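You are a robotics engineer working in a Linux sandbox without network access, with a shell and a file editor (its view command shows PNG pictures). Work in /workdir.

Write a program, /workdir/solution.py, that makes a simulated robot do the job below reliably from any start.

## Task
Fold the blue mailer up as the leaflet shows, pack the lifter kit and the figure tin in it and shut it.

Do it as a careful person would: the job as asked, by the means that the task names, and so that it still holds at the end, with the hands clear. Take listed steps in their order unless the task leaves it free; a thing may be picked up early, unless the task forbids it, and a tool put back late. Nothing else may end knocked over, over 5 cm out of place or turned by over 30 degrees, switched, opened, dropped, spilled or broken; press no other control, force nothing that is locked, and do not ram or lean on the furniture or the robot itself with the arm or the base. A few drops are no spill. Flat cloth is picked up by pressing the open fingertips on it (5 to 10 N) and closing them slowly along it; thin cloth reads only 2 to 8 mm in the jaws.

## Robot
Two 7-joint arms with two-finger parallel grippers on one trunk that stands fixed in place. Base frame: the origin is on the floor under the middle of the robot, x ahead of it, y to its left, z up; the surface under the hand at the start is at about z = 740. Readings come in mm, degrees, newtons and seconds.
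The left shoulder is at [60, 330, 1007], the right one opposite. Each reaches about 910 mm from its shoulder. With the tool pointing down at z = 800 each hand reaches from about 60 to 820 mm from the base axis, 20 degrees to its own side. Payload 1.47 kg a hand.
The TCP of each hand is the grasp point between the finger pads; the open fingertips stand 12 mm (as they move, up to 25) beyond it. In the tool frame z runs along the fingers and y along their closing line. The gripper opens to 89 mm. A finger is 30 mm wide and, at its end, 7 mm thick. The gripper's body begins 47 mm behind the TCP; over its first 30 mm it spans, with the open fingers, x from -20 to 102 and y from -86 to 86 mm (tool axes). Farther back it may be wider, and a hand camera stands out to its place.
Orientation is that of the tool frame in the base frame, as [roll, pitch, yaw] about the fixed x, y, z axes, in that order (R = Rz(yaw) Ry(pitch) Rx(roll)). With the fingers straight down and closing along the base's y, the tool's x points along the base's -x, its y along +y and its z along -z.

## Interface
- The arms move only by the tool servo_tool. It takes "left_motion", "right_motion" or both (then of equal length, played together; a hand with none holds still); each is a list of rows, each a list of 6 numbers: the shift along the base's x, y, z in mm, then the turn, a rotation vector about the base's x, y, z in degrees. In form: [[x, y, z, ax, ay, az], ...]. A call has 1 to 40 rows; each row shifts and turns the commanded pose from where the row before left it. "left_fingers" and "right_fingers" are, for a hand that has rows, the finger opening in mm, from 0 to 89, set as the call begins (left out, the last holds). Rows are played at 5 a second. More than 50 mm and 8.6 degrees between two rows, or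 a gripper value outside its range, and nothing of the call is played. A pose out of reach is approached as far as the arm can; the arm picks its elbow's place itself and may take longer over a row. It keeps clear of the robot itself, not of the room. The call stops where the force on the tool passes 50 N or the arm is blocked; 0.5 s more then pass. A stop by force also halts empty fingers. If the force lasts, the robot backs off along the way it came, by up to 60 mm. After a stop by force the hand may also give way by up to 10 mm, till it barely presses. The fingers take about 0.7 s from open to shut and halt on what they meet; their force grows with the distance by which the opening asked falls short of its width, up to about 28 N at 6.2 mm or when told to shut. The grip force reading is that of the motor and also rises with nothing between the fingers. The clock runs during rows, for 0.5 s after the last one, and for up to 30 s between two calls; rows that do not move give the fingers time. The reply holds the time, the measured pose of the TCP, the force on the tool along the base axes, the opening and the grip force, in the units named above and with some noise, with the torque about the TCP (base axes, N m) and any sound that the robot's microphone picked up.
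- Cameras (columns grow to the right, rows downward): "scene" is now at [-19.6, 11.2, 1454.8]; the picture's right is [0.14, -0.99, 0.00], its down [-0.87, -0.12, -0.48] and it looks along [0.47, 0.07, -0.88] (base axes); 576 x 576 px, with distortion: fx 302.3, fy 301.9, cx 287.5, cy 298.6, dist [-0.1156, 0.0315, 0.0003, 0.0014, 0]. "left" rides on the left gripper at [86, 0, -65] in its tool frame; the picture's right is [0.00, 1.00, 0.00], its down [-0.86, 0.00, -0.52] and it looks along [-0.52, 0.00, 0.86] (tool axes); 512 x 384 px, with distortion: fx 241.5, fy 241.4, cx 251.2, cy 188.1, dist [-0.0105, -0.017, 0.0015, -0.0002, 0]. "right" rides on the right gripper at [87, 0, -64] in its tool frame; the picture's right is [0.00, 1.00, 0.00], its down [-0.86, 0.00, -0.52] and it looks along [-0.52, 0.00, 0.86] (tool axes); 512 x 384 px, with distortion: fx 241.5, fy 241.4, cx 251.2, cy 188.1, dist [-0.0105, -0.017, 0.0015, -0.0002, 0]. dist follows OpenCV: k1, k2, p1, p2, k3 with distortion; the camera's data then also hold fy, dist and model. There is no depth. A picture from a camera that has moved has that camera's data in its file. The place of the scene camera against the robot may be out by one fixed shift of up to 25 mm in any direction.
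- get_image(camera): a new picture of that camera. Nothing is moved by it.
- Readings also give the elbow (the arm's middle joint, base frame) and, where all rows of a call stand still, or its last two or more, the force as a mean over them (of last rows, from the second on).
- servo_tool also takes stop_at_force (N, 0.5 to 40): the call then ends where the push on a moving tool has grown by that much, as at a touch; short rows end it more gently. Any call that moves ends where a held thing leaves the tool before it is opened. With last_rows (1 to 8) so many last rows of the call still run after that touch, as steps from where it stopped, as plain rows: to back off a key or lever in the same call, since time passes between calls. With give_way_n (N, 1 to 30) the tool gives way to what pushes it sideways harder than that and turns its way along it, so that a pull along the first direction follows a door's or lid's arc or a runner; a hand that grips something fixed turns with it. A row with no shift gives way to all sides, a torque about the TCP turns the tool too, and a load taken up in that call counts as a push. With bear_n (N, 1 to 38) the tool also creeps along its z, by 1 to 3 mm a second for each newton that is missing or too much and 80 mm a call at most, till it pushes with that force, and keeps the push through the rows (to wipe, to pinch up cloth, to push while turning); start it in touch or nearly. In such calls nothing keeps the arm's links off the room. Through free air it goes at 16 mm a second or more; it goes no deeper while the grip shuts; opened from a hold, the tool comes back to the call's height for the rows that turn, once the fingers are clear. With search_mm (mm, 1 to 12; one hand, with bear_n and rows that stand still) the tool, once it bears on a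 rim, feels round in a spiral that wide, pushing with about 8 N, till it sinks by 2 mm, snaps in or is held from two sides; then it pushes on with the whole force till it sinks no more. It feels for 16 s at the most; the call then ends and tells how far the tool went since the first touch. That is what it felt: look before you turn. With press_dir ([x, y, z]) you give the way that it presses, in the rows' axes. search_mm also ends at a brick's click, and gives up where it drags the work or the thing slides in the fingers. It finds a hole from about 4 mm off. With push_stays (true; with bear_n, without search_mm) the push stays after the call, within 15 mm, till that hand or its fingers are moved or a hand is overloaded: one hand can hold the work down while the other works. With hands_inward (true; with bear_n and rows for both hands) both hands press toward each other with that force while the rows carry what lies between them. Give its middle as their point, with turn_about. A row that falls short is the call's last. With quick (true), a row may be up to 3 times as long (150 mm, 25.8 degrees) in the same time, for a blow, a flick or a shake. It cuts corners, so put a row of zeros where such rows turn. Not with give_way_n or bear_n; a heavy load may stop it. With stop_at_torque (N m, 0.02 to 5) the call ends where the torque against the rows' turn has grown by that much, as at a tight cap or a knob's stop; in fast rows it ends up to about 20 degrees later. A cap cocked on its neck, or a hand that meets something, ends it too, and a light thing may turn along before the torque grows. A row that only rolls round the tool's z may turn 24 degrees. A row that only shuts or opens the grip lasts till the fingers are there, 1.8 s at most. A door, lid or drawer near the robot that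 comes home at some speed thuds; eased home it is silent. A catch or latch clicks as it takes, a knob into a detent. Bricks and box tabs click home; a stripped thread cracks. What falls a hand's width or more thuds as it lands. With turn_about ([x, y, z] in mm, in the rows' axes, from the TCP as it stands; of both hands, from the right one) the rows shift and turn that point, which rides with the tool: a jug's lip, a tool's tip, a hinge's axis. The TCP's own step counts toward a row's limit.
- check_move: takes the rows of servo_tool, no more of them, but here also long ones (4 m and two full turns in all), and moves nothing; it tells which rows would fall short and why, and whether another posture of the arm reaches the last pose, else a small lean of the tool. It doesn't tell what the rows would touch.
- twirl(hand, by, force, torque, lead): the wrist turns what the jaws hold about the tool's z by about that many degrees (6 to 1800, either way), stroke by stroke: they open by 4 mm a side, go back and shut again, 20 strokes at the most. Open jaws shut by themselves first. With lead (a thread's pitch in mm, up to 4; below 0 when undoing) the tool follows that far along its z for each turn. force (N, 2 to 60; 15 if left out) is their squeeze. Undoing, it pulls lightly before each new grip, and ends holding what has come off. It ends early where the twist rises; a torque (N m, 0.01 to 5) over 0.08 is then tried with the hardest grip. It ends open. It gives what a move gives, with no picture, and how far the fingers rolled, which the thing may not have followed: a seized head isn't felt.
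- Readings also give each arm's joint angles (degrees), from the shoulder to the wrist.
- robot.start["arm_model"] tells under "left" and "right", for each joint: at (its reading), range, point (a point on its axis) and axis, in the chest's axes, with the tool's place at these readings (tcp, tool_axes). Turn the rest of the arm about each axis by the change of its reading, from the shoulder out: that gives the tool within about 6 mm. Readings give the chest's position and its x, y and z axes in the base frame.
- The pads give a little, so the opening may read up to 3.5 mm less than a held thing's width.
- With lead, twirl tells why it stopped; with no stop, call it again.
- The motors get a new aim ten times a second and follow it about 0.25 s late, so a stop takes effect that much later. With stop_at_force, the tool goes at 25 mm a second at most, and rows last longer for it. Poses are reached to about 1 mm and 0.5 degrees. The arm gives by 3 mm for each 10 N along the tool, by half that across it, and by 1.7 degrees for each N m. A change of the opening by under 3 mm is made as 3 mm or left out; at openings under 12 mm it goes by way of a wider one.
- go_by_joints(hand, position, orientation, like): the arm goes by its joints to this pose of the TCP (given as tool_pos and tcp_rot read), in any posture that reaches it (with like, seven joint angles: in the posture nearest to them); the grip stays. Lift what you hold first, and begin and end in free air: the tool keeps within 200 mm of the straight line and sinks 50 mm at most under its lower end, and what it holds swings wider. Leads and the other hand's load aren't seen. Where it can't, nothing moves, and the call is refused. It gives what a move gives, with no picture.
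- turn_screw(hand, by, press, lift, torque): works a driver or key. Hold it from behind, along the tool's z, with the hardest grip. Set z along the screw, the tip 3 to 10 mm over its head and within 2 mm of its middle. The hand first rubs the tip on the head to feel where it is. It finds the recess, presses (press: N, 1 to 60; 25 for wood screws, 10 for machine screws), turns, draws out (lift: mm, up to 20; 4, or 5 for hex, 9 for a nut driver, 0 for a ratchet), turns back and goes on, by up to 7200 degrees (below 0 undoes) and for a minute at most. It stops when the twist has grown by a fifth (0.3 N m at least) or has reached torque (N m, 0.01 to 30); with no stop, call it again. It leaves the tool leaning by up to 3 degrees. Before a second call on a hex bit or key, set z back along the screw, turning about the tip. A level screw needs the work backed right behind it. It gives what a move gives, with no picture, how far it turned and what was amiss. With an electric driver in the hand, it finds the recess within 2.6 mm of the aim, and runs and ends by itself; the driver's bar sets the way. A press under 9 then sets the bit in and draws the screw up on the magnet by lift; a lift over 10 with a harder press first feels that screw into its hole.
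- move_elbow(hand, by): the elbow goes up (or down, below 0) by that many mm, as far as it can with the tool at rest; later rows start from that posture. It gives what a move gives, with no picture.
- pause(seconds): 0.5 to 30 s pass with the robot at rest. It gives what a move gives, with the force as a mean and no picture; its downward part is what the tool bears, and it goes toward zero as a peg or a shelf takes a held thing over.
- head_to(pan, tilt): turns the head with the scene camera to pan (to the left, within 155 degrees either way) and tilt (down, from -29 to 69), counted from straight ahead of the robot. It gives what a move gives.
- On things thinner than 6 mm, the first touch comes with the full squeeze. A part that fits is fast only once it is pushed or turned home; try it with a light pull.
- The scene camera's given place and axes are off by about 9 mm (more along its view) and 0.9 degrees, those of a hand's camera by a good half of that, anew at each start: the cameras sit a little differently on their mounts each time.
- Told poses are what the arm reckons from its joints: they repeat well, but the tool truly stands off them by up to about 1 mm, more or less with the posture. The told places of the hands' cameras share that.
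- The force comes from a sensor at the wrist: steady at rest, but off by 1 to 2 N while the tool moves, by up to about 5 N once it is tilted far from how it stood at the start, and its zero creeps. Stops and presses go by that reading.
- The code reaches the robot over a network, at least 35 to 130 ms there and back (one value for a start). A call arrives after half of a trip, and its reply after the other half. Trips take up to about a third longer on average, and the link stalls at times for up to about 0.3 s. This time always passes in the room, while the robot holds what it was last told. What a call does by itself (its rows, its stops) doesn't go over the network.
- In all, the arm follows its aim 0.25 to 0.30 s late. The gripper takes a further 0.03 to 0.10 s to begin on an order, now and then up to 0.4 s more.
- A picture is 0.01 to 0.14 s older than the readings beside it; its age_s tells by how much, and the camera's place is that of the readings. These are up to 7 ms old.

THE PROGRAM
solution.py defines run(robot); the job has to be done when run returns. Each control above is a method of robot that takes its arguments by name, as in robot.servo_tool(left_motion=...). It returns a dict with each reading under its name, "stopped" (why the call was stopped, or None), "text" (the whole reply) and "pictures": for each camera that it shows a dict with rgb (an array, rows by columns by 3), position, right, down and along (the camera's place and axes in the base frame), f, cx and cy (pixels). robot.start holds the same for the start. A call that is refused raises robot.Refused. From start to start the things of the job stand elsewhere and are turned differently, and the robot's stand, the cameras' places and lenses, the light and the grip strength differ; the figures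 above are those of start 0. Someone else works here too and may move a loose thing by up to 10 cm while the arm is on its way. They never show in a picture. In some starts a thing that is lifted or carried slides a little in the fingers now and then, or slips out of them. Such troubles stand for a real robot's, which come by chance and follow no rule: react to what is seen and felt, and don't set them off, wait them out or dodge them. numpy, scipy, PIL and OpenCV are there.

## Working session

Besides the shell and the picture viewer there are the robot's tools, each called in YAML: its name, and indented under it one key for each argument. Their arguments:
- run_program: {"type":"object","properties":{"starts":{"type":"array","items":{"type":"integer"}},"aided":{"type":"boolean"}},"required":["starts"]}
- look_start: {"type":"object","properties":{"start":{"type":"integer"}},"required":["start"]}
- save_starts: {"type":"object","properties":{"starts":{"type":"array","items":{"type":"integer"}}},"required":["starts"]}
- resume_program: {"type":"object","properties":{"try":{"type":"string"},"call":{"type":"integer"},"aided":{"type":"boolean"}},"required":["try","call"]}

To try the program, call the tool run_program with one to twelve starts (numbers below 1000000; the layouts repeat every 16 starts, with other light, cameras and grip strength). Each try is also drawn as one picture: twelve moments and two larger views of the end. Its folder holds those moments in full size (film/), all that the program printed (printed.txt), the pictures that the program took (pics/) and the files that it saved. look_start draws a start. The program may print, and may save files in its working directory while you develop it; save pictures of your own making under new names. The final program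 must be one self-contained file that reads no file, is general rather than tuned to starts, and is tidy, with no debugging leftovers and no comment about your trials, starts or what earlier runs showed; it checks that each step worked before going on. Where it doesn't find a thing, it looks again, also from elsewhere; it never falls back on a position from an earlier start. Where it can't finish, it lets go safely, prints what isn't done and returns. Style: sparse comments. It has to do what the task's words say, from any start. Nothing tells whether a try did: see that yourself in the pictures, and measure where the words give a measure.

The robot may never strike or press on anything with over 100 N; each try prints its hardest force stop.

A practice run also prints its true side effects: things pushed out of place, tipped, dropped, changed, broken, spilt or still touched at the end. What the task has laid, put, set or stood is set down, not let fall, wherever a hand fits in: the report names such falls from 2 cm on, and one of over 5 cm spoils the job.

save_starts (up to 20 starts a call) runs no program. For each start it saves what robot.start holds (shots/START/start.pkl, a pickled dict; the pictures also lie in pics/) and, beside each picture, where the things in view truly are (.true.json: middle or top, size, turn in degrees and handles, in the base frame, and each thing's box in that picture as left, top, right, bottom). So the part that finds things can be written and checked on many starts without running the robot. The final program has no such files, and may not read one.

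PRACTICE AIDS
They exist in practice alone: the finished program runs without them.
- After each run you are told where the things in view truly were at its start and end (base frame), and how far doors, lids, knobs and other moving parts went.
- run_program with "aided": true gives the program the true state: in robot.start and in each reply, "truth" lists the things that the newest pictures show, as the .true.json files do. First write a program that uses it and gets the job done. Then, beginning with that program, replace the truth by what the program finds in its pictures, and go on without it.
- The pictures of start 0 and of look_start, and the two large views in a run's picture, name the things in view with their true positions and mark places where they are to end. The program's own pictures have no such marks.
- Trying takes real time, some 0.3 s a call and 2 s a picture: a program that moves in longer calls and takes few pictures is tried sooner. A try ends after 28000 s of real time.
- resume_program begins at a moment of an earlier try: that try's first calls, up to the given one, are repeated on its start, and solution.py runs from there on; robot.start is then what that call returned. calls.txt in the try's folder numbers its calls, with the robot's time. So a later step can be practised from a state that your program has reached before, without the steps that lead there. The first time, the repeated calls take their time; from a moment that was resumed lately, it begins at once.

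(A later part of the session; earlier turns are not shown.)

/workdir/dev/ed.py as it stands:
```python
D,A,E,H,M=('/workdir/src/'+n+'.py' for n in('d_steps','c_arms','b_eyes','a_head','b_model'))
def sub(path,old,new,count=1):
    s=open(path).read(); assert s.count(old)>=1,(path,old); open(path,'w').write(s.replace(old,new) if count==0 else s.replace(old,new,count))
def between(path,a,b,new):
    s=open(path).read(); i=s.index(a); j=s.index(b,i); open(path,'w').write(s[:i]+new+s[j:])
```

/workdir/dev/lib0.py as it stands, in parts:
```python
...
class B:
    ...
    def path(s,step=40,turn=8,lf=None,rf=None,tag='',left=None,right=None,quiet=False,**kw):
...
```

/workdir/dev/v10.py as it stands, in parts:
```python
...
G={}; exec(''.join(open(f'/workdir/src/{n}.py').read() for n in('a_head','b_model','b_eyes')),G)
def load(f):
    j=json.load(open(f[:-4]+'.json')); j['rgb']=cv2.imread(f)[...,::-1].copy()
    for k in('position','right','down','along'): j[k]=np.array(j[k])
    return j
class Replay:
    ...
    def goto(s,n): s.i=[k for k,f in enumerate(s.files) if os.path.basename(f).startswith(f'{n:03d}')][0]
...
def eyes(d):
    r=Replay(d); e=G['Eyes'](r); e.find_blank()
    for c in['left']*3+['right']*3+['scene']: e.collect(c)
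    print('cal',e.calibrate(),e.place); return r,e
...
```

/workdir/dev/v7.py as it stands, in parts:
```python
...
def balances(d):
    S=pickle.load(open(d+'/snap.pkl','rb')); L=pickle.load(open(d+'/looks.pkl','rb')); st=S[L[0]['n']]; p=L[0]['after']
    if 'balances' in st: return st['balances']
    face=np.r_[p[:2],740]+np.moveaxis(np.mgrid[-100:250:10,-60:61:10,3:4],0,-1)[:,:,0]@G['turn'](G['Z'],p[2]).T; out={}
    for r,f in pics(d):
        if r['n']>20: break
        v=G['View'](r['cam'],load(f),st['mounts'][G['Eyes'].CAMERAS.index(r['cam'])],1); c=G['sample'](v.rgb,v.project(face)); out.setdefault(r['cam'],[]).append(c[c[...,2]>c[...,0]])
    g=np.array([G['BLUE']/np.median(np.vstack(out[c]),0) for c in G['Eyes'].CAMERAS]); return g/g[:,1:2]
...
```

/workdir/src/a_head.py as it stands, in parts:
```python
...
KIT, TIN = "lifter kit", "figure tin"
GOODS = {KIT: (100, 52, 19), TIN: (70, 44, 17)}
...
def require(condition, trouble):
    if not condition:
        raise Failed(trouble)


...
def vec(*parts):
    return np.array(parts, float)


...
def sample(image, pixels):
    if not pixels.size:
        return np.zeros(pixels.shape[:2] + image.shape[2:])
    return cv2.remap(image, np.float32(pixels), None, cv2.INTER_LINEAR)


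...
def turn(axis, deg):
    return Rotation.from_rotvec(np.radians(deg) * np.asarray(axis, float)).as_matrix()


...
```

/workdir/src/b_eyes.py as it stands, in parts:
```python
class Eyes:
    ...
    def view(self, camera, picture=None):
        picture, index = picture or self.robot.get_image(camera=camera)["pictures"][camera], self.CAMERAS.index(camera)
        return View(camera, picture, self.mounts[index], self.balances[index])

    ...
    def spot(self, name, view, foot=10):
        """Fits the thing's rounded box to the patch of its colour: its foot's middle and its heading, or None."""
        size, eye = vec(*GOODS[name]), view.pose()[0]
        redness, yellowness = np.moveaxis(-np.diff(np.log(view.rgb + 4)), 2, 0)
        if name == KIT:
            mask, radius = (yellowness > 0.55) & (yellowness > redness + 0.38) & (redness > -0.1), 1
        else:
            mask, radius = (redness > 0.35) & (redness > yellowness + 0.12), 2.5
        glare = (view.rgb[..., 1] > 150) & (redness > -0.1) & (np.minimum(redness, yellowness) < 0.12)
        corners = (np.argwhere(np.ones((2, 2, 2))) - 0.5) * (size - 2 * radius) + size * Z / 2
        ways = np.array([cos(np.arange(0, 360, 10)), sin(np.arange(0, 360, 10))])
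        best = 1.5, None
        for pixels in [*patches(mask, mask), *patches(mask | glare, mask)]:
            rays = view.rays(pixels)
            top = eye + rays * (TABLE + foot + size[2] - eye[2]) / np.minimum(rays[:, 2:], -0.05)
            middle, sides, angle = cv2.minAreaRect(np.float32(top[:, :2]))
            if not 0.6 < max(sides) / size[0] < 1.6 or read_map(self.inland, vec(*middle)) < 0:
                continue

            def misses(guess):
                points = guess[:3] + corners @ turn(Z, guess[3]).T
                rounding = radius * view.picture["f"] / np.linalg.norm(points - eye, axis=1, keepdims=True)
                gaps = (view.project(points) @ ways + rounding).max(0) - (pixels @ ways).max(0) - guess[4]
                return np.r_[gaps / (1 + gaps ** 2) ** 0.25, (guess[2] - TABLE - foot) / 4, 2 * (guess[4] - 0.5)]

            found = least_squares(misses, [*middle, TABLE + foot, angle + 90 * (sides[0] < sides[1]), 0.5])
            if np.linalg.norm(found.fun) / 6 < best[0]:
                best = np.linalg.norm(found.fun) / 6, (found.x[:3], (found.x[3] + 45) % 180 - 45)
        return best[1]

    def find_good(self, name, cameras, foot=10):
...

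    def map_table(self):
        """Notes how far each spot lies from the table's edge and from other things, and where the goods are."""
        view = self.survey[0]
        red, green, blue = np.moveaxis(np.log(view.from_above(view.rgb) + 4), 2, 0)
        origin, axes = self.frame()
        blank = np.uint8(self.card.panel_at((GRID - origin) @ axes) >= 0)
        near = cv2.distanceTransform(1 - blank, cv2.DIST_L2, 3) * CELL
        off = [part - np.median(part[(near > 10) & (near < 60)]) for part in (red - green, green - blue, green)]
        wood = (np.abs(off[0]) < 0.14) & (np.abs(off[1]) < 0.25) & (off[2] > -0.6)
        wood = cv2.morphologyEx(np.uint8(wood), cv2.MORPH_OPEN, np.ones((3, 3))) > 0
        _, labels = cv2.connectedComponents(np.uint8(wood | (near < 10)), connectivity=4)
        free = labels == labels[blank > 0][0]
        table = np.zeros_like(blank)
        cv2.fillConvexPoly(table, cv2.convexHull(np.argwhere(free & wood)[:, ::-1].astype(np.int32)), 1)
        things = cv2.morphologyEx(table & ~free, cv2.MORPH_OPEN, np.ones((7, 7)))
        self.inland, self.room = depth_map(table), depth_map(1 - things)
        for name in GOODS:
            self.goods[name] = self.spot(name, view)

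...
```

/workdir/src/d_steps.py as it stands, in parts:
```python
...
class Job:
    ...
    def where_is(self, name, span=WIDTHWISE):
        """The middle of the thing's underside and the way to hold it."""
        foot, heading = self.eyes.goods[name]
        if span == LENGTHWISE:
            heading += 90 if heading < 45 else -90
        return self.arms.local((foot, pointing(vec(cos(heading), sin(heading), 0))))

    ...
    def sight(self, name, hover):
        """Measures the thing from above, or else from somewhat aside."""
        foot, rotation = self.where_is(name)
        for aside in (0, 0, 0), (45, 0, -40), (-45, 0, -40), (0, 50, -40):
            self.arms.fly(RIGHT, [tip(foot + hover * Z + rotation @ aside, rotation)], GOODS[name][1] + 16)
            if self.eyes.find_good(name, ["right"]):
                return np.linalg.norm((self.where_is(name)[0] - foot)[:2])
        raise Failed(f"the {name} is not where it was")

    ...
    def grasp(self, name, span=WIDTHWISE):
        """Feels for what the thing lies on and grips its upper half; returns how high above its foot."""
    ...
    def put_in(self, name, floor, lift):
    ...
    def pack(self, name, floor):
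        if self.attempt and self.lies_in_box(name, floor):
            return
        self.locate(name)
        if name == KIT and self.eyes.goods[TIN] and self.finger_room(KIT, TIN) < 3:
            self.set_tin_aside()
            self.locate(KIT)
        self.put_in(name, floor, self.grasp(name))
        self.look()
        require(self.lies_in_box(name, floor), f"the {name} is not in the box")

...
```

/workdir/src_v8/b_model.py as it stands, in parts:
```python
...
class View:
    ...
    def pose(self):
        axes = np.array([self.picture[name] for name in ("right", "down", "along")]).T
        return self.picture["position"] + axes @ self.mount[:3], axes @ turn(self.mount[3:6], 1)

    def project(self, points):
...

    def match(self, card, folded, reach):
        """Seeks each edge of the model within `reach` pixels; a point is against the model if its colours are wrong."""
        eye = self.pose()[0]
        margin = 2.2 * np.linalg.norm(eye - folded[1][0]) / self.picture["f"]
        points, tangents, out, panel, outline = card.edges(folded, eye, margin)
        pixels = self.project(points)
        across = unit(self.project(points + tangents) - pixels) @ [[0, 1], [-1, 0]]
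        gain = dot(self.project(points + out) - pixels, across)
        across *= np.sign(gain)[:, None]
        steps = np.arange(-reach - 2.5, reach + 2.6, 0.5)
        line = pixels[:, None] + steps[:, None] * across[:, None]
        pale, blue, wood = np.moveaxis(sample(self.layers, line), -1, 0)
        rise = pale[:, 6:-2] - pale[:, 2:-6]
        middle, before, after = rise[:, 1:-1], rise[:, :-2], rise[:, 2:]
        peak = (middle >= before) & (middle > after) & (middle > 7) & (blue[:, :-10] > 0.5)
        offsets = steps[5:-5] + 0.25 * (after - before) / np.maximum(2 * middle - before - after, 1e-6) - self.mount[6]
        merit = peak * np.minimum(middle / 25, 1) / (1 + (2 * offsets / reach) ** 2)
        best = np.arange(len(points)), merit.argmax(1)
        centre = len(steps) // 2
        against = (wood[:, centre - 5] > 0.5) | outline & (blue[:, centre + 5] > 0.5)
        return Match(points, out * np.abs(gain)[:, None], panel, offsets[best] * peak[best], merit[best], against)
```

View /tmp/m.png

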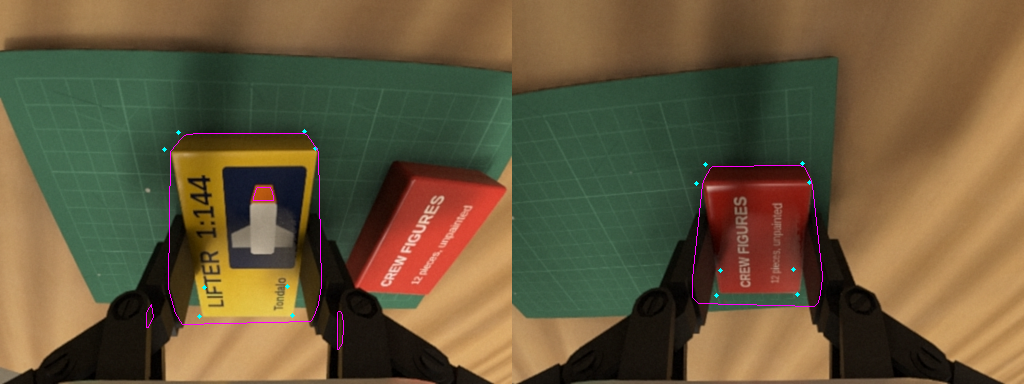

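```bash
cd /workdir; export OMP_NUM_THREADS=1; python3 - <<'E'
import sys; sys.path.insert(0,'dev')
from ed import *
sub(D,'''        self.eyes.find_good(name, ["right"])
        require(np.linalg.norm((self.where_is(name)[0] - foot)[:2]) < 10, f"the {name} is not held by its middle")
''','')
sub(D,'''        self.put_in(name, floor, self.grasp(name))
''','''        lift = self.grasp(name)
        require(not self.eyes.sticks_out(name), f"the {name} is not held by its middle")
        self.put_in(name, floor, lift)
''')
sub(E,'''        size, eye = vec(*GOODS[name]), view.pose()[0]
        redness, yellowness = np.moveaxis(-np.diff(np.log(view.rgb + 4)), 2, 0)
        if name == KIT:
            mask, radius = (yellowness > 0.55) & (yellowness > redness + 0.38) & (redness > -0.1), 1
        else:
            mask, radius = (redness > 0.35) & (redness > yellowness + 0.12), 2.5
        glare = (view.rgb[..., 1] > 150) & (redness > -0.1) & (np.minimum(redness, yellowness) < 0.12)
''','''        size, radius = vec(*GOODS[name]), 1 if name == KIT else 2.5
        eye, (mask, glare) = view.pose()[0], view.coloured(name)
''')
sub(M,'''    def match(self, card, folded, reach):
''','''    def coloured(self, name):
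        """Where the picture has the thing's colour, and where glare may hide it."""
        redness, yellowness = np.moveaxis(-np.diff(np.log(self.rgb + 4)), 2, 0)
        glare = (self.rgb[..., 1] > 150) & (redness > -0.1) & (np.minimum(redness, yellowness) < 0.12)
        if name == KIT:
            return (yellowness > 0.55) & (yellowness > redness + 0.38) & (redness > -0.1), glare
        return (redness > 0.35) & (redness > yellowness + 0.12), glare

    def match(self, card, folded, reach):
''')
sub(E,'''    def map_table(self):
''','''    def sticks_out(self, name):
        """Whether the right hand's camera sees the thing's colour beyond where either of its ends should be."""
        view, (foot, heading), (length, _, height) = self.view("right"), self.goods[name], GOODS[name]
        lines = [[(end * (length / 2 + 18), y, height) for y in range(-12, 13, 2)] for end in (1, -1)]
        seen = sample(np.float32(view.coloured(name)[0]), view.project(foot + lines @ turn(Z, heading).T))
        return seen.mean(1).max() > 0.3

    def map_table(self):
''')
E
python3 - <<'E'
import sys,pickle; sys.path.insert(0,'/workdir/dev')
from v10 import *
S=pickle.load(open('/workdir/runs/068_start409/snap.pkl','rb')); st=S[306]
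r=Replay('/workdir/runs/070_start409'); e=G['Eyes'](r); e.mounts[:]=st['mounts']; e.balances[:]=st['balances']; e.inland=np.float32(S['maps'][0])
for n,name,p,h in((412,'lifter kit',(497,-228,750),112.5),(432,'figure tin',(573.2,-196.8,749.5),105.2)):
    o=''
    for s in range(-44,45,4):
        r.goto(n); e.goods[name]=(np.array(p)+s*G['turn'](G['Z'],h)[:,0],h); o+=f" {s}{'X' if e.sticks_out(name) else '.'}"
    print(name,o)
r.goto(407); print(e.spot('lifter kit',e.view('right'))); r.goto(427); print(e.spot('figure tin',e.view('right')))
E
awk 'length>120' src/[a-d]*.py
```

```text
lifter kit  -44. -40. -36X -32. -28. -24X -20X -16X -12. -8. -4. 0. 4. 8. 12. 16. 20X 24X 28X 32X 36X 40X 44X
figure tin  -44X -40X -36X -32X -28X -24X -20X -16X -12X -8. -4. 0. 4. 8. 12. 16. 20. 24X 28X 32X 36X 40X 44X
(array([ 497.1, -228. ,  750.5]), np.float64(112.40328724716551))
(array([ 573.2, -196.8,  749.2]), np.float64(105.23051004354318))
```

```bash
cd /workdir; ls; cat build.sh; wc -l src/*
```

```text
build.sh
dev
pics
runs
shots
solution.py
src
src_v1
src_v2
src_v3
src_v4
src_v5
src_v6
src_v7
src_v8
start0
#!/bin/sh
# usage: build.sh [dev] [experiment file]
cd /workdir; cat src/a_head.py src/b_model.py src/b_eyes.py src/c_arms.py src/d_steps.py ${1:+src/z_dev.py} $2 > solution.py; python3 -c "import ast;ast.parse(open('solution.py').read())"
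  121 src/a_head.py
  249 src/b_eyes.py
  157 src/b_model.py
  138 src/c_arms.py
  653 src/d_steps.py
   83 src/z_dev.py
 1401 total
```

```bash
cd /workdir; cat src/a_head.py src/b_model.py src/b_eyes.py 2>/dev/null || ls src
```

```text
"""Folds the blue mailer, packs the lifter kit and the figure tin in it and shuts it.

Poses are (position, rotation) pairs in the mailer's frame: the origin lies on the table under
the middle of its floor, u runs toward the lid, v to the left, z up. A side is +1 (left) or -1.
"""
from collections import namedtuple

import cv2
import numpy as np
from scipy.optimize import least_squares
from scipy.spatial.transform import Rotation

U, V, Z = np.eye(3)
LEFT, RIGHT = 1, -1
HAND = {LEFT: "left", RIGHT: "right"}
TABLE = 740.0
SHOULDER, WRIST = np.array([60, 330, 1007.0]), 247
LEAN = 20
POSTURE = [-60, 40, 90, 130, -10, 55]

# The mailer, mm: half the floor, then wall, lid and tuck flap from crease to crease.
DEPTH, WIDTH, WALL, LID, TUCK = 51.5, 88.2, 63.2, 99.6, 56.2
SKIN = 1.5
RIM = SKIN + WALL
BLUE = np.array([80, 110, 144])
KIT, TIN = "lifter kit", "figure tin"
GOODS = {KIT: (100, 52, 19), TIN: (70, 44, 17)}
LENGTHWISE, WIDTHWISE = 0, 1

# The table from above, in cells of 4 mm.
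CELL, CORNER = 4, np.array([60, -640, 0])
GRID = CORNER + CELL * np.moveaxis(np.mgrid[:230, :330, :1], 0, -1)[:, :, 0]

Match = namedtuple("Match", "points gain panel offset merit against")


class Failed(Exception):
    pass


def require(condition, trouble):
    if not condition:
        raise Failed(trouble)


def sin(deg):
    return np.sin(np.radians(deg))


def cos(deg):
    return np.cos(np.radians(deg))


def vec(*parts):
    return np.array(parts, float)


def dot(a, b):
    return (a * b).sum(-1)


def unit(vectors):
    return vectors / (np.linalg.norm(vectors, axis=-1, keepdims=True) + 1e-9)


def sample(image, pixels):
    if not pixels.size:
        return np.zeros(pixels.shape[:2] + image.shape[2:])
    return cv2.remap(image, np.float32(pixels), None, cv2.INTER_LINEAR)


def patches(mask, core):
    """The convex outlines of those patches of the mask that hold enough of the core."""
    _, labels = cv2.connectedComponents(cv2.dilate(np.uint8(mask), np.ones((3, 3))))
    for label in np.flatnonzero(np.bincount(labels[core], minlength=1) > 40):
        yield cv2.convexHull(np.float32(np.argwhere((labels == label) & mask)[:, ::-1]))[:, 0]


def depth_map(mask):
    """How far each cell lies inside the mask, in mm; below 0 outside."""
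    return CELL * (cv2.distanceTransform(mask, cv2.DIST_L2, 5) - cv2.distanceTransform(1 - mask, cv2.DIST_L2, 5))


def read_map(depths, points):
    cells = np.clip(np.round((points - CORNER[:2]) / CELL).astype(int), 0, np.subtract(depths.shape, 1))
    return depths[cells[..., 0], cells[..., 1]]


def turn(axis, deg):
    return Rotation.from_rotvec(np.radians(deg) * np.asarray(axis, float)).as_matrix()


def sweep(start, end, step):
    return np.linspace(start, end, max(1, int(np.ceil(abs(end - start) / step))) + 1)[1:]


def swing(pose, pivot, axis, deg):
    rotation = turn(axis, deg)
    return pivot + rotation @ (pose[0] - pivot), rotation @ pose[1]


def shifted(pose, *by):
    return pose[0] + vec(*by), pose[1]


def backed(pose, by):
    return pose[0] - by * pose[1][:, 2], pose[1]


def pointing(camera, side=0, back=0):
    """Fingers down, the camera toward `camera`, the wrist leant toward +v (side) and +u (back)."""
    x = camera / np.linalg.norm(camera)
    return turn(U, -side) @ turn(V, back) @ np.c_[x, np.cross(x, Z), -Z]


def tip(point, rotation, opening=0, finger=0, across=0, beyond=0):
    """The pose that puts the end of one finger (+1, -1), or the middle of both, at a point."""
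    length = np.sqrt(55 ** 2 - (opening / 2 - 9) ** 2) - 29.9
    return vec(*point) - rotation @ vec(across, finger * opening / 2, length - beyond), rotation


def cut_out():
    """Per hinge: the panel it hangs on, the way outward and the flat outline, beginning at the crease."""
    def mirrored(*half):
        return [(half[0][0], -half[0][1]), *half, *[(u, -v) for u, v in half[:0:-1]]]

    def strip(side, *half):
        return [(u, side * v) for v, u in mirrored(*half)]

    fold, end = DEPTH + WALL, DEPTH + WALL + LID
    notch = [(-fold + 11 * cos(a), 11 * sin(a)) for a in (90, 55, 20)]
    corner = [(end + TUCK - 18 + 18 * sin(a), 54 + 18 * cos(a)) for a in (0, 30, 60, 90)]
    panels = {"floor": (None, -U, mirrored((DEPTH, WIDTH), (-DEPTH, WIDTH))),
              "front": ("floor", -U, mirrored((-DEPTH, 85), (-fold, 85), *notch)),
              "back": (None, U, mirrored((DEPTH, 85), (fold, 85))),
              "lid": ("back", U, mirrored((fold, 77), (end, 77))),
              "tuck": ("lid", U, mirrored((end, 72), *corner))}
    ear = (111, 85), (54, 85), (54, 132.5), (96, 132.5), (111, 108)
    wing = (207, 77), (116, 77), (116, 82), (121, 102), (136, 121), (158, 132), (187, 132)
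    for side in HAND:
        out = side * V
        panels["ear", side, -1] = "front", out, [(-u, side * v) for u, v in ear]
        panels["ear", side, 1] = "back", out, [(u, side * v) for u, v in ear]
        panels["wing", side] = "lid", out, [(u, side * v) for u, v in wing]
        panels["outer", side] = "floor", out, strip(side, (WIDTH, 53), (151.6, 53))
        panels["top", side] = ("outer", side), out, strip(side, (151.6, 53), (158.2, 53))
        panels["inner", side] = ("top", side), out, strip(side, (158.2, 49), (219.5, 46))
    return panels


class Card:
    """The mailer as hinged panels, with points along their edges."""

    def __init__(self):
        panels = cut_out()
        self.names = list(panels)
        self.parents = [self.names.index(parent) if parent else -1 for parent, _, _ in panels.values()]
        self.axes = np.array([np.cross(out, Z) for _, out, _ in panels.values()])
        self.outlines = [np.c_[outline, np.full(len(outline), SKIN)] for _, _, outline in panels.values()]
        self.pivots = np.array([outline[0] for outline in self.outlines])
        self.carries = np.eye(len(panels) + 1)
        self.chart = np.full((1200, 1200), -1, np.int8)
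        edges = []
        for k, outline in enumerate(self.outlines):
            self.carries[k] += self.carries[self.parents[k]] * (self.parents[k] >= 0)
            cv2.fillPoly(self.chart, [np.int32(np.round(outline[:, 1::-1] * 2 + 600))], k)
            way = np.sign(cv2.contourArea(np.float32(outline[:, :2]), True))
            for a, b in zip(outline, np.roll(outline, -1, 0)):
                length = np.linalg.norm(b - a)
                count = max(1, round(length / 6))
                edges += [(k, *(a + (b - a) * (i + 0.5) / count), *(way * (b - a) / length)) for i in range(count)]
        edges = np.array(edges)
        self.panel, self.points, self.tangents = edges[:, 0].astype(int), edges[:, 1:4], edges[:, 4:]
        self.cut = self.panel_at(self.points + 0.8 * np.cross(self.tangents, Z)) < 0

    def panel_at(self, points):
        cell = np.clip(points[..., :2] * 2 + 600.5, 0, 1199).astype(int)
        return self.chart[cell[..., 0], cell[..., 1]]

    def fold(self, state):
        """The rotation and shift of each panel, for a state of x, y, yaw and the hinge angles."""
        turns = Rotation.from_rotvec(self.axes * state[3:, None], degrees=True).as_matrix()
        rotations, shifts = np.empty((len(turns) + 1, 3, 3)), np.empty((len(turns) + 1, 3))
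        rotations[-1], shifts[-1] = turn(Z, state[2]), (*state[:2], TABLE)
        for k, (parent, pivot) in enumerate(zip(self.parents, self.pivots)):
            rotations[k] = rotations[parent] @ turns[k]
            shifts[k] = shifts[parent] + (rotations[parent] - rotations[k]) @ pivot
        return rotations[:-1], shifts[:-1]

    def nearest(self, folded, eye, points):
        """Where the rays from the eye first meet card, with the points at 1."""
        rotations, shifts = folded
        start, rays = (eye - shifts)[:, None] @ rotations, (points - eye) @ rotations
        share = (SKIN - start[..., 2]) / (rays[..., 2] + 1e-9)
        hit = self.panel_at(start + share[..., None] * rays) == np.arange(len(shifts))[:, None]
        return np.where(hit & (share > 0), share, np.inf).min(0)

    def edges(self, folded, eye, margin):
        """The points where blue ends, seen from the eye: place, tangent, way out, panel, whether on the outline."""
        rotations, shifts = (part[self.panel] for part in folded)
        points = np.einsum("nij,nj->ni", rotations, self.points) + shifts
        tangents, normals = np.einsum("nij,nj->ni", rotations, self.tangents), rotations[:, :, 2]
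        sight = unit(eye - points)
        facing = np.sign(dot(normals, sight))[:, None]
        out = unit(np.cross(tangents, sight)) * facing
        points += SKIN * np.where(self.cut[:, None], normals * facing, out)
        tan = self.cut & (dot(np.cross(tangents, normals), sight) > 0.13 * margin)
        outline = np.isinf(self.nearest(folded, eye, points + margin * self.cut[:, None] * out))
        keep = np.flatnonzero((tan | outline) & (np.abs(dot(tangents, sight)) < 0.95))
        keep = keep[self.nearest(folded, eye, points[keep]) > 0.997]
        keep = keep[np.isfinite(self.nearest(folded, eye, points[keep] - margin * out[keep]))]
        return points[keep], tangents[keep], out[keep], self.panel[keep], outline[keep]


class View:
    """A picture. `mount` corrects its camera: a shift and a turn in its own axes, and how far edges bleed."""

    def __init__(self, camera, picture, mount, balance):
        self.camera, self.picture, self.mount = camera, picture, mount
        self.rgb = cv2.GaussianBlur(np.float32(picture["rgb"] * balance), (0, 0), 0.7)
        red, green, blue = np.moveaxis(self.rgb, 2, 0)
        warm = (red + green) / 2
        self.layers = np.float32(np.dstack([warm - 0.66 * blue, warm + 0.3 < 0.84 * blue, red > 1.35 * blue + 10]))

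    def pose(self):
        axes = np.array([self.picture[name] for name in ("right", "down", "along")]).T
        return self.picture["position"] + axes @ self.mount[:3], axes @ turn(self.mount[3:6], 1)

    def project(self, points):
        eye, axes = self.pose()
        x, y, z = np.moveaxis((points - eye) @ axes, -1, 0)
        x, y = np.clip([x, y] / np.maximum(z, 1), -1.6, 1.6)
        k1, k2, p1, p2, k3 = self.picture["dist"]
        square = x * x + y * y
        gain = 1 + square * (k1 + square * (k2 + square * k3)) + 2 * (p1 * y + p2 * x)
        return np.stack([self.picture["f"] * (x * gain + p2 * square) + self.picture["cx"],
                         self.picture["fy"] * (y * gain + p1 * square) + self.picture["cy"]], -1)

    def rays(self, pixels):
        picture = self.picture
        lens = np.array([[picture["f"], 0, picture["cx"]], [0, picture["fy"], picture["cy"]], [0, 0, 1]])
        flat = cv2.undistortPoints(pixels[:, None], lens, vec(*picture["dist"]))[:, 0]
        return np.c_[flat, np.ones(len(flat))] @ self.pose()[1].T

    def from_above(self, image):
        return sample(image, self.project(GRID + TABLE * Z))

    def coloured(self, name):
        """Where the picture has the thing's colour, and where glare may hide it."""
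        redness, yellowness = np.moveaxis(-np.diff(np.log(self.rgb + 4)), 2, 0)
        glare = (self.rgb[..., 1] > 150) & (redness > -0.1) & (np.minimum(redness, yellowness) < 0.12)
        if name == KIT:
            return (yellowness > 0.55) & (yellowness > redness + 0.38) & (redness > -0.1), glare
        return (redness > 0.35) & (redness > yellowness + 0.12), glare

    def match(self, card, folded, reach):
        """Seeks each edge of the model within `reach` pixels; a point is against the model if its colours are wrong."""
        eye = self.pose()[0]
        margin = 2.2 * np.linalg.norm(eye - folded[1][0]) / self.picture["f"]
        points, tangents, out, panel, outline = card.edges(folded, eye, margin)
        pixels = self.project(points)
        across = unit(self.project(points + tangents) - pixels) @ [[0, 1], [-1, 0]]
        gain = dot(self.project(points + out) - pixels, across)
        across *= np.sign(gain)[:, None]
        steps = np.arange(-reach - 2.5, reach + 2.6, 0.5)
        line = pixels[:, None] + steps[:, None] * across[:, None]
        pale, blue, wood = np.moveaxis(sample(self.layers, line), -1, 0)
        rise = pale[:, 6:-2] - pale[:, 2:-6]
        middle, before, after = rise[:, 1:-1], rise[:, :-2], rise[:, 2:]
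        peak = (middle >= before) & (middle > after) & (middle > 7) & (blue[:, :-10] > 0.5)
        offsets = steps[5:-5] + 0.25 * (after - before) / np.maximum(2 * middle - before - after, 1e-6) - self.mount[6]
        merit = peak * np.minimum(middle / 25, 1) / (1 + (2 * offsets / reach) ** 2)
        best = np.arange(len(points)), merit.argmax(1)
        centre = len(steps) // 2
        against = (wood[:, centre - 5] > 0.5) | outline & (blue[:, centre + 5] > 0.5)
        return Match(points, out * np.abs(gain)[:, None], panel, offsets[best] * peak[best], merit[best], against)


class Eyes:
    """Keeps the mailer's place and hinge angles, by fitting the card to the edges in pictures."""

    CAMERAS = "left", "right", "scene"

    def __init__(self, robot):
        self.robot, self.card = robot, Card()
        self.place = np.zeros(3)
        self.angles = dict.fromkeys(self.card.names, 0)
        self.mounts, self.balances = np.zeros((3, 7)), np.ones((3, 3))
        self.fixed = set()
        self.survey, self.goods = [], {}
        self.inland = self.room = None

    def frame(self):
        return vec(*self.place[:2], TABLE), turn(Z, self.place[2])

    def state(self):
        return np.r_[self.place, list(self.angles.values())]

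    def keep(self, state):
        self.place = state[:3]
        self.angles.update(zip(self.card.names, state[3:]))

    def view(self, camera, picture=None):
        picture, index = picture or self.robot.get_image(camera=camera)["pictures"][camera], self.CAMERAS.index(camera)
        return View(camera, picture, self.mounts[index], self.balances[index])

    def fit(self, views, state, slack, play, reaches):
        """Robust least squares; `slack` and `play` tell how far the state and the mounts may be expected to be out."""
        size = len(state)
        start = np.r_[state, self.mounts.ravel()]
        now, stiffness = start.copy(), np.r_[slack, np.ravel(play)] ** -2.0
        for reach in reaches:
            rotations, shifts = folded = self.card.fold(now[:size])
            axes = np.einsum("nij,nj->ni", rotations, self.card.axes)
            pivots = np.einsum("nij,nj->ni", rotations, self.card.pivots) + shifts
            normal, pull = np.diag(stiffness), stiffness * (start - now)
            for view in views:
                match, (eye, sight) = view.match(self.card, folded, reach), view.pose()
                moment = np.radians(np.cross(match.points, match.gain))
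                slope, first = np.zeros((len(moment), len(now))), size + 7 * self.CAMERAS.index(view.camera)
                slope[:, :2] = match.gain[:, :2]
                slope[:, 2] = moment[:, 2] - np.radians(np.cross(vec(*now[:2], 0), match.gain)[:, 2])
                slope[:, 3:size] = moment @ axes.T - np.radians(match.gain @ np.cross(axes, pivots).T)
                slope[:, 3:size] *= self.card.carries[match.panel, :-1]
                about_eye = np.radians(np.cross(eye, match.gain)) - moment
                slope[:, first:first + 7] = np.c_[-match.gain @ sight, about_eye @ sight, np.ones(len(moment))]
                weight = 0.3 * match.merit / (1 + (4 * match.offset / reach) ** 2)
                normal += slope.T @ (weight[:, None] * slope)
                pull += slope.T @ (weight * match.offset)
            now += np.linalg.solve(normal, pull)
            self.mounts[:] = now[size:].reshape(3, 7)
        return now[:size]

    def support(self, views, state, reach=3):
        """How many edge points the pictures bear out, and how many they deny."""
        folded = self.card.fold(state)
        matches = [view.match(self.card, folded, reach) for view in views]
        return sum(match.merit.sum() for match in matches), sum(match.against.sum() for match in matches)

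    def search(self, views, state, yaws):
        """The place at which the card's shadow, cast from each camera onto the table, covers most blue."""
        maps = [view.from_above(view.layers[..., 1] - view.layers[..., 2]) for view in views]
        best = -np.inf, state
        for yaw in yaws:
            rotations, shifts = self.card.fold(np.r_[state[:2], yaw, state[3:]])
            score = 0
            for view, seen in zip(views, maps):
                eye, shadow = view.pose()[0], np.zeros((201, 201), np.float32)
                for outline, rotation, shift in zip(self.card.outlines, rotations, shifts):
                    rays = outline @ rotation.T + shift - eye
                    flat = eye[:2] + rays[:, :2] * (eye[2] - TABLE) / np.maximum(-rays[:, 2:], 30) - state[:2]
                    cv2.fillPoly(shadow, [np.int32(np.round(flat[:, ::-1] / CELL + 100))], 1)
                score = score + cv2.filter2D(seen, -1, shadow, borderType=cv2.BORDER_CONSTANT)
            cell = np.unravel_index(score[:170].argmax(), score.shape)
            if score[cell] > best[0]:
                best = score[cell], np.r_[GRID[cell][:2], yaw, state[3:]]
        return best[1]

    def find_blank(self):
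        self.mounts[:], self.balances[:] = 0, 1
        flat, still = [10, 10, 5] + [1e-3] * len(self.angles), np.full((3, 7), 1e-3)
        for pan, tilt in ((12, 60), (-15, 55), (40, 55)):
            self.robot.head_to(pan=pan, tilt=tilt)
            view = self.view("scene")
            state = self.search([view], self.state(), range(-180, 180, 4))
            state = self.fit([view], state, flat, still, (8, 6, 4, 4))
            borne_out, denied = self.support([view], state, 5)
            if borne_out > max(90, 2 * denied):
                self.keep(state)
                self.survey = [view]
                return
        raise Failed("the flat mailer is not to be seen")

    def collect(self, camera):
        self.survey.append(self.view(camera))

    def calibrate(self):
        """Finds how the cameras sit on their mounts, and their colour casts; returns whether all views agree."""
        fixed, hands = [1e-3] * len(self.angles), self.survey[1:-1]
        play = [[5, 5, 5, 0.6, 0.6, 0.6, 1]] * 2 + [[20, 20, 20, 1, 1, 1, 0.3]]
        state = self.search(hands, self.state(), self.place[2] + np.arange(-6, 7, 2))
        self.mounts[2, :3] += self.survey[0].pose()[1].T @ np.r_[(state - self.state())[:2], 0]
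        state = self.fit(self.survey, state, [30, 30, 10] + fixed, play, (14, 14, 10, 10, 7, 5, 4, 3, 3, 3))
        self.keep(state)
        origin, axes = self.frame()
        face = origin + np.moveaxis(np.mgrid[-100:250:10, -60:61:10, 3:4], 0, -1)[:, :, 0] @ axes.T
        for camera, balance in zip(self.CAMERAS, self.balances):
            colours = np.vstack([sample(view.rgb, view.project(face)) for view in self.survey if view.camera == camera])
            colours = colours[colours[..., 2] > colours[..., 0]]
            if len(colours):
                gains = BLUE / np.median(colours, 0)
                balance[:] = gains / gains[1]
        self.survey = [self.view(view.camera, view.picture) for view in self.survey]
        supports = [self.support([view], state) for view in self.survey]
        return all(borne_out > 3 * denied for borne_out, denied in supports)

    def scan(self, views, state, hinge):
        index = 3 + self.card.names.index(hinge)
        angles = state[index] + np.arange(-150, 151, 1.5 if hinge in ("back", "lid") else 3)
        best = -np.inf, state
        for angle in angles[(angles > (-110 if hinge == "lid" else -12)) & (angles < 125)]:
            trial = state.copy()
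            trial[index] = angle
            score = np.subtract(*self.support(views, trial, 5)) - 0.04 * abs(angle - state[index])
            if score > best[0]:
                best = score, trial
        return best[1]

    def refine(self, views, state, hinges):
        slack = [8, 8, 4] + [8 if name in hinges else 0.01 if name in self.fixed else 2.5 for name in self.angles]
        play = [[0.7, 0.7, 0.7, 0.1, 0.1, 0.1, 0.2]] * 2 + [[4, 4, 4, 0.3, 0.3, 0.3, 0.2]]
        mounts = self.mounts.copy()
        state = self.fit(views, state, slack, play, (9, 7))
        for hinge in hinges:
            state = self.scan(views, state, hinge)
        self.mounts[:] = mounts
        state = self.fit(views, state, slack, play, (8, 6, 4, 3, 3, 3))
        support = self.support(views, state)
        self.mounts[:] = mounts
        return state, *support

    def track(self, hinges):
        """Measures the mailer anew; the named hinges may stand anywhere. Returns whether it was found."""
        views, expected = [self.view(camera) for camera in self.CAMERAS], self.state()
        best = self.refine(views, expected, hinges)
        for loose in hinges, [name for name in self.angles if name in hinges or name not in self.fixed]:
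            if best[1] > max(220, 7 * best[2]):
                break
            other = self.refine(views, self.search(views, expected, expected[2] + np.arange(-40, 41, 4)), loose)
            if other[1] - other[2] > 1.1 * (best[1] - best[2]) + 15:
                best = other
        if best[1] < max(100, 1.2 * best[2]):
            return False
        self.keep(best[0])
        return True

    def spot(self, name, view, foot=10):
        """Fits the thing's rounded box to the patch of its colour: its foot's middle and its heading, or None."""
        size, radius = vec(*GOODS[name]), 1 if name == KIT else 2.5
        eye, (mask, glare) = view.pose()[0], view.coloured(name)
        corners = (np.argwhere(np.ones((2, 2, 2))) - 0.5) * (size - 2 * radius) + size * Z / 2
        ways = np.array([cos(np.arange(0, 360, 10)), sin(np.arange(0, 360, 10))])
        best = 1.5, None
        for pixels in [*patches(mask, mask), *patches(mask | glare, mask)]:
            rays = view.rays(pixels)
            top = eye + rays * (TABLE + foot + size[2] - eye[2]) / np.minimum(rays[:, 2:], -0.05)
            middle, sides, angle = cv2.minAreaRect(np.float32(top[:, :2]))
            if not 0.6 < max(sides) / size[0] < 1.6 or read_map(self.inland, vec(*middle)) < 0:
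                continue

            def misses(guess):
                points = guess[:3] + corners @ turn(Z, guess[3]).T
                rounding = radius * view.picture["f"] / np.linalg.norm(points - eye, axis=1, keepdims=True)
                gaps = (view.project(points) @ ways + rounding).max(0) - (pixels @ ways).max(0) - guess[4]
                return np.r_[gaps / (1 + gaps ** 2) ** 0.25, (guess[2] - TABLE - foot) / 4, 2 * (guess[4] - 0.5)]

            found = least_squares(misses, [*middle, TABLE + foot, angle + 90 * (sides[0] < sides[1]), 0.5])
            if np.linalg.norm(found.fun) / 6 < best[0]:
                best = np.linalg.norm(found.fun) / 6, (found.x[:3], (found.x[3] + 45) % 180 - 45)
        return best[1]

    def find_good(self, name, cameras, foot=10):
        for camera in cameras:
            found = self.spot(name, self.view(camera), foot)
            if found:
                jump = found[1] - (self.goods[name] or found)[1]
                self.goods[name] = found[0], found[1] - 180 * np.sign(jump) * (abs(jump) > 160)
                return True
        return False

    def sticks_out(self, name):
        """Whether the right hand's camera sees the thing's colour beyond where either of its ends should be."""
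        view, (foot, heading), (length, _, height) = self.view("right"), self.goods[name], GOODS[name]
        lines = [[(end * (length / 2 + 18), y, height) for y in range(-12, 13, 2)] for end in (1, -1)]
        seen = sample(np.float32(view.coloured(name)[0]), view.project(foot + lines @ turn(Z, heading).T))
        return seen.mean(1).max() > 0.3

    def map_table(self):
        """Notes how far each spot lies from the table's edge and from other things, and where the goods are."""
        view = self.survey[0]
        red, green, blue = np.moveaxis(np.log(view.from_above(view.rgb) + 4), 2, 0)
        origin, axes = self.frame()
        blank = np.uint8(self.card.panel_at((GRID - origin) @ axes) >= 0)
        near = cv2.distanceTransform(1 - blank, cv2.DIST_L2, 3) * CELL
        off = [part - np.median(part[(near > 10) & (near < 60)]) for part in (red - green, green - blue, green)]
        wood = (np.abs(off[0]) < 0.14) & (np.abs(off[1]) < 0.25) & (off[2] > -0.6)
        wood = cv2.morphologyEx(np.uint8(wood), cv2.MORPH_OPEN, np.ones((3, 3))) > 0
        _, labels = cv2.connectedComponents(np.uint8(wood | (near < 10)), connectivity=4)
        free = labels == labels[blank > 0][0]
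        table = np.zeros_like(blank)
        cv2.fillConvexPoly(table, cv2.convexHull(np.argwhere(free & wood)[:, ::-1].astype(np.int32)), 1)
        things = cv2.morphologyEx(table & ~free, cv2.MORPH_OPEN, np.ones((7, 7)))
        self.inland, self.room = depth_map(table), depth_map(1 - things)
        for name in GOODS:
            self.goods[name] = self.spot(name, view)

    def clear_place(self):
        """The place that suits the arms best, with room for the card and the hands, there and on the way."""
        places = np.moveaxis(np.mgrid[300:551:10, 50:281:10, -12:13:2], 0, -1).reshape(-1, 3).astype(float)

        def lack(depths, points, margin, share=1):
            x, y, yaw = (self.place + share * (places - self.place)).T
            u, v = np.transpose(points)[..., None]
            spots = np.stack([x + u * cos(yaw) - v * sin(yaw), y + u * sin(yaw) + v * cos(yaw)], -1)
            return np.maximum(margin - read_map(depths, spots).min(0), 0)

        goods = np.zeros(GRID.shape[:2], np.uint8)
        for name, found in self.goods.items():
            if found:
                within = (GRID - found[0]) @ turn(Z, found[1])
                goods |= (2 * np.abs(within[..., :2]) < GOODS[name][:2]).all(-1)
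        end = 270 if self.angles["back"] < 60 else 215
        reach = [(u, v) for u in (-50, 0, 50) for v in (-228, 228)] + [(end, v) for v in (-70, 0, 70)]
        reach += [(u, v) for u in (-110, 110, 190) for v in (-135, 135)]
        cost = lack(self.room, reach, 14) + lack(self.inland, [(-DEPTH, -WIDTH), (-DEPTH, WIDTH)], 30)
        cost += sum(lack(self.room, reach, 8, share) for share in (0.4, 0.6, 0.8))
        if self.angles["front"] < 45:
            cost += lack(self.inland, [(-DEPTH - WALL, -30)], 28)
        elif self.angles["back"] < 60:
            # The right arm has to reach across to bend the front wall over.
            cost += np.maximum(places @ (1, 0.55, 4) - 548, 0)
        else:
            cost += lack(depth_map(1 - goods), [(-60, -290), (-24, -290), (12, -290), (-90, -240), (90, -240)], 15)
        strain = (((places - (420, 140, 2)) / (15, 30, 2)) ** 2).sum(1)
        return places[np.argmin(3 * cost + strain + np.linalg.norm((places - self.place)[:, :2], axis=1) / 20)]
```

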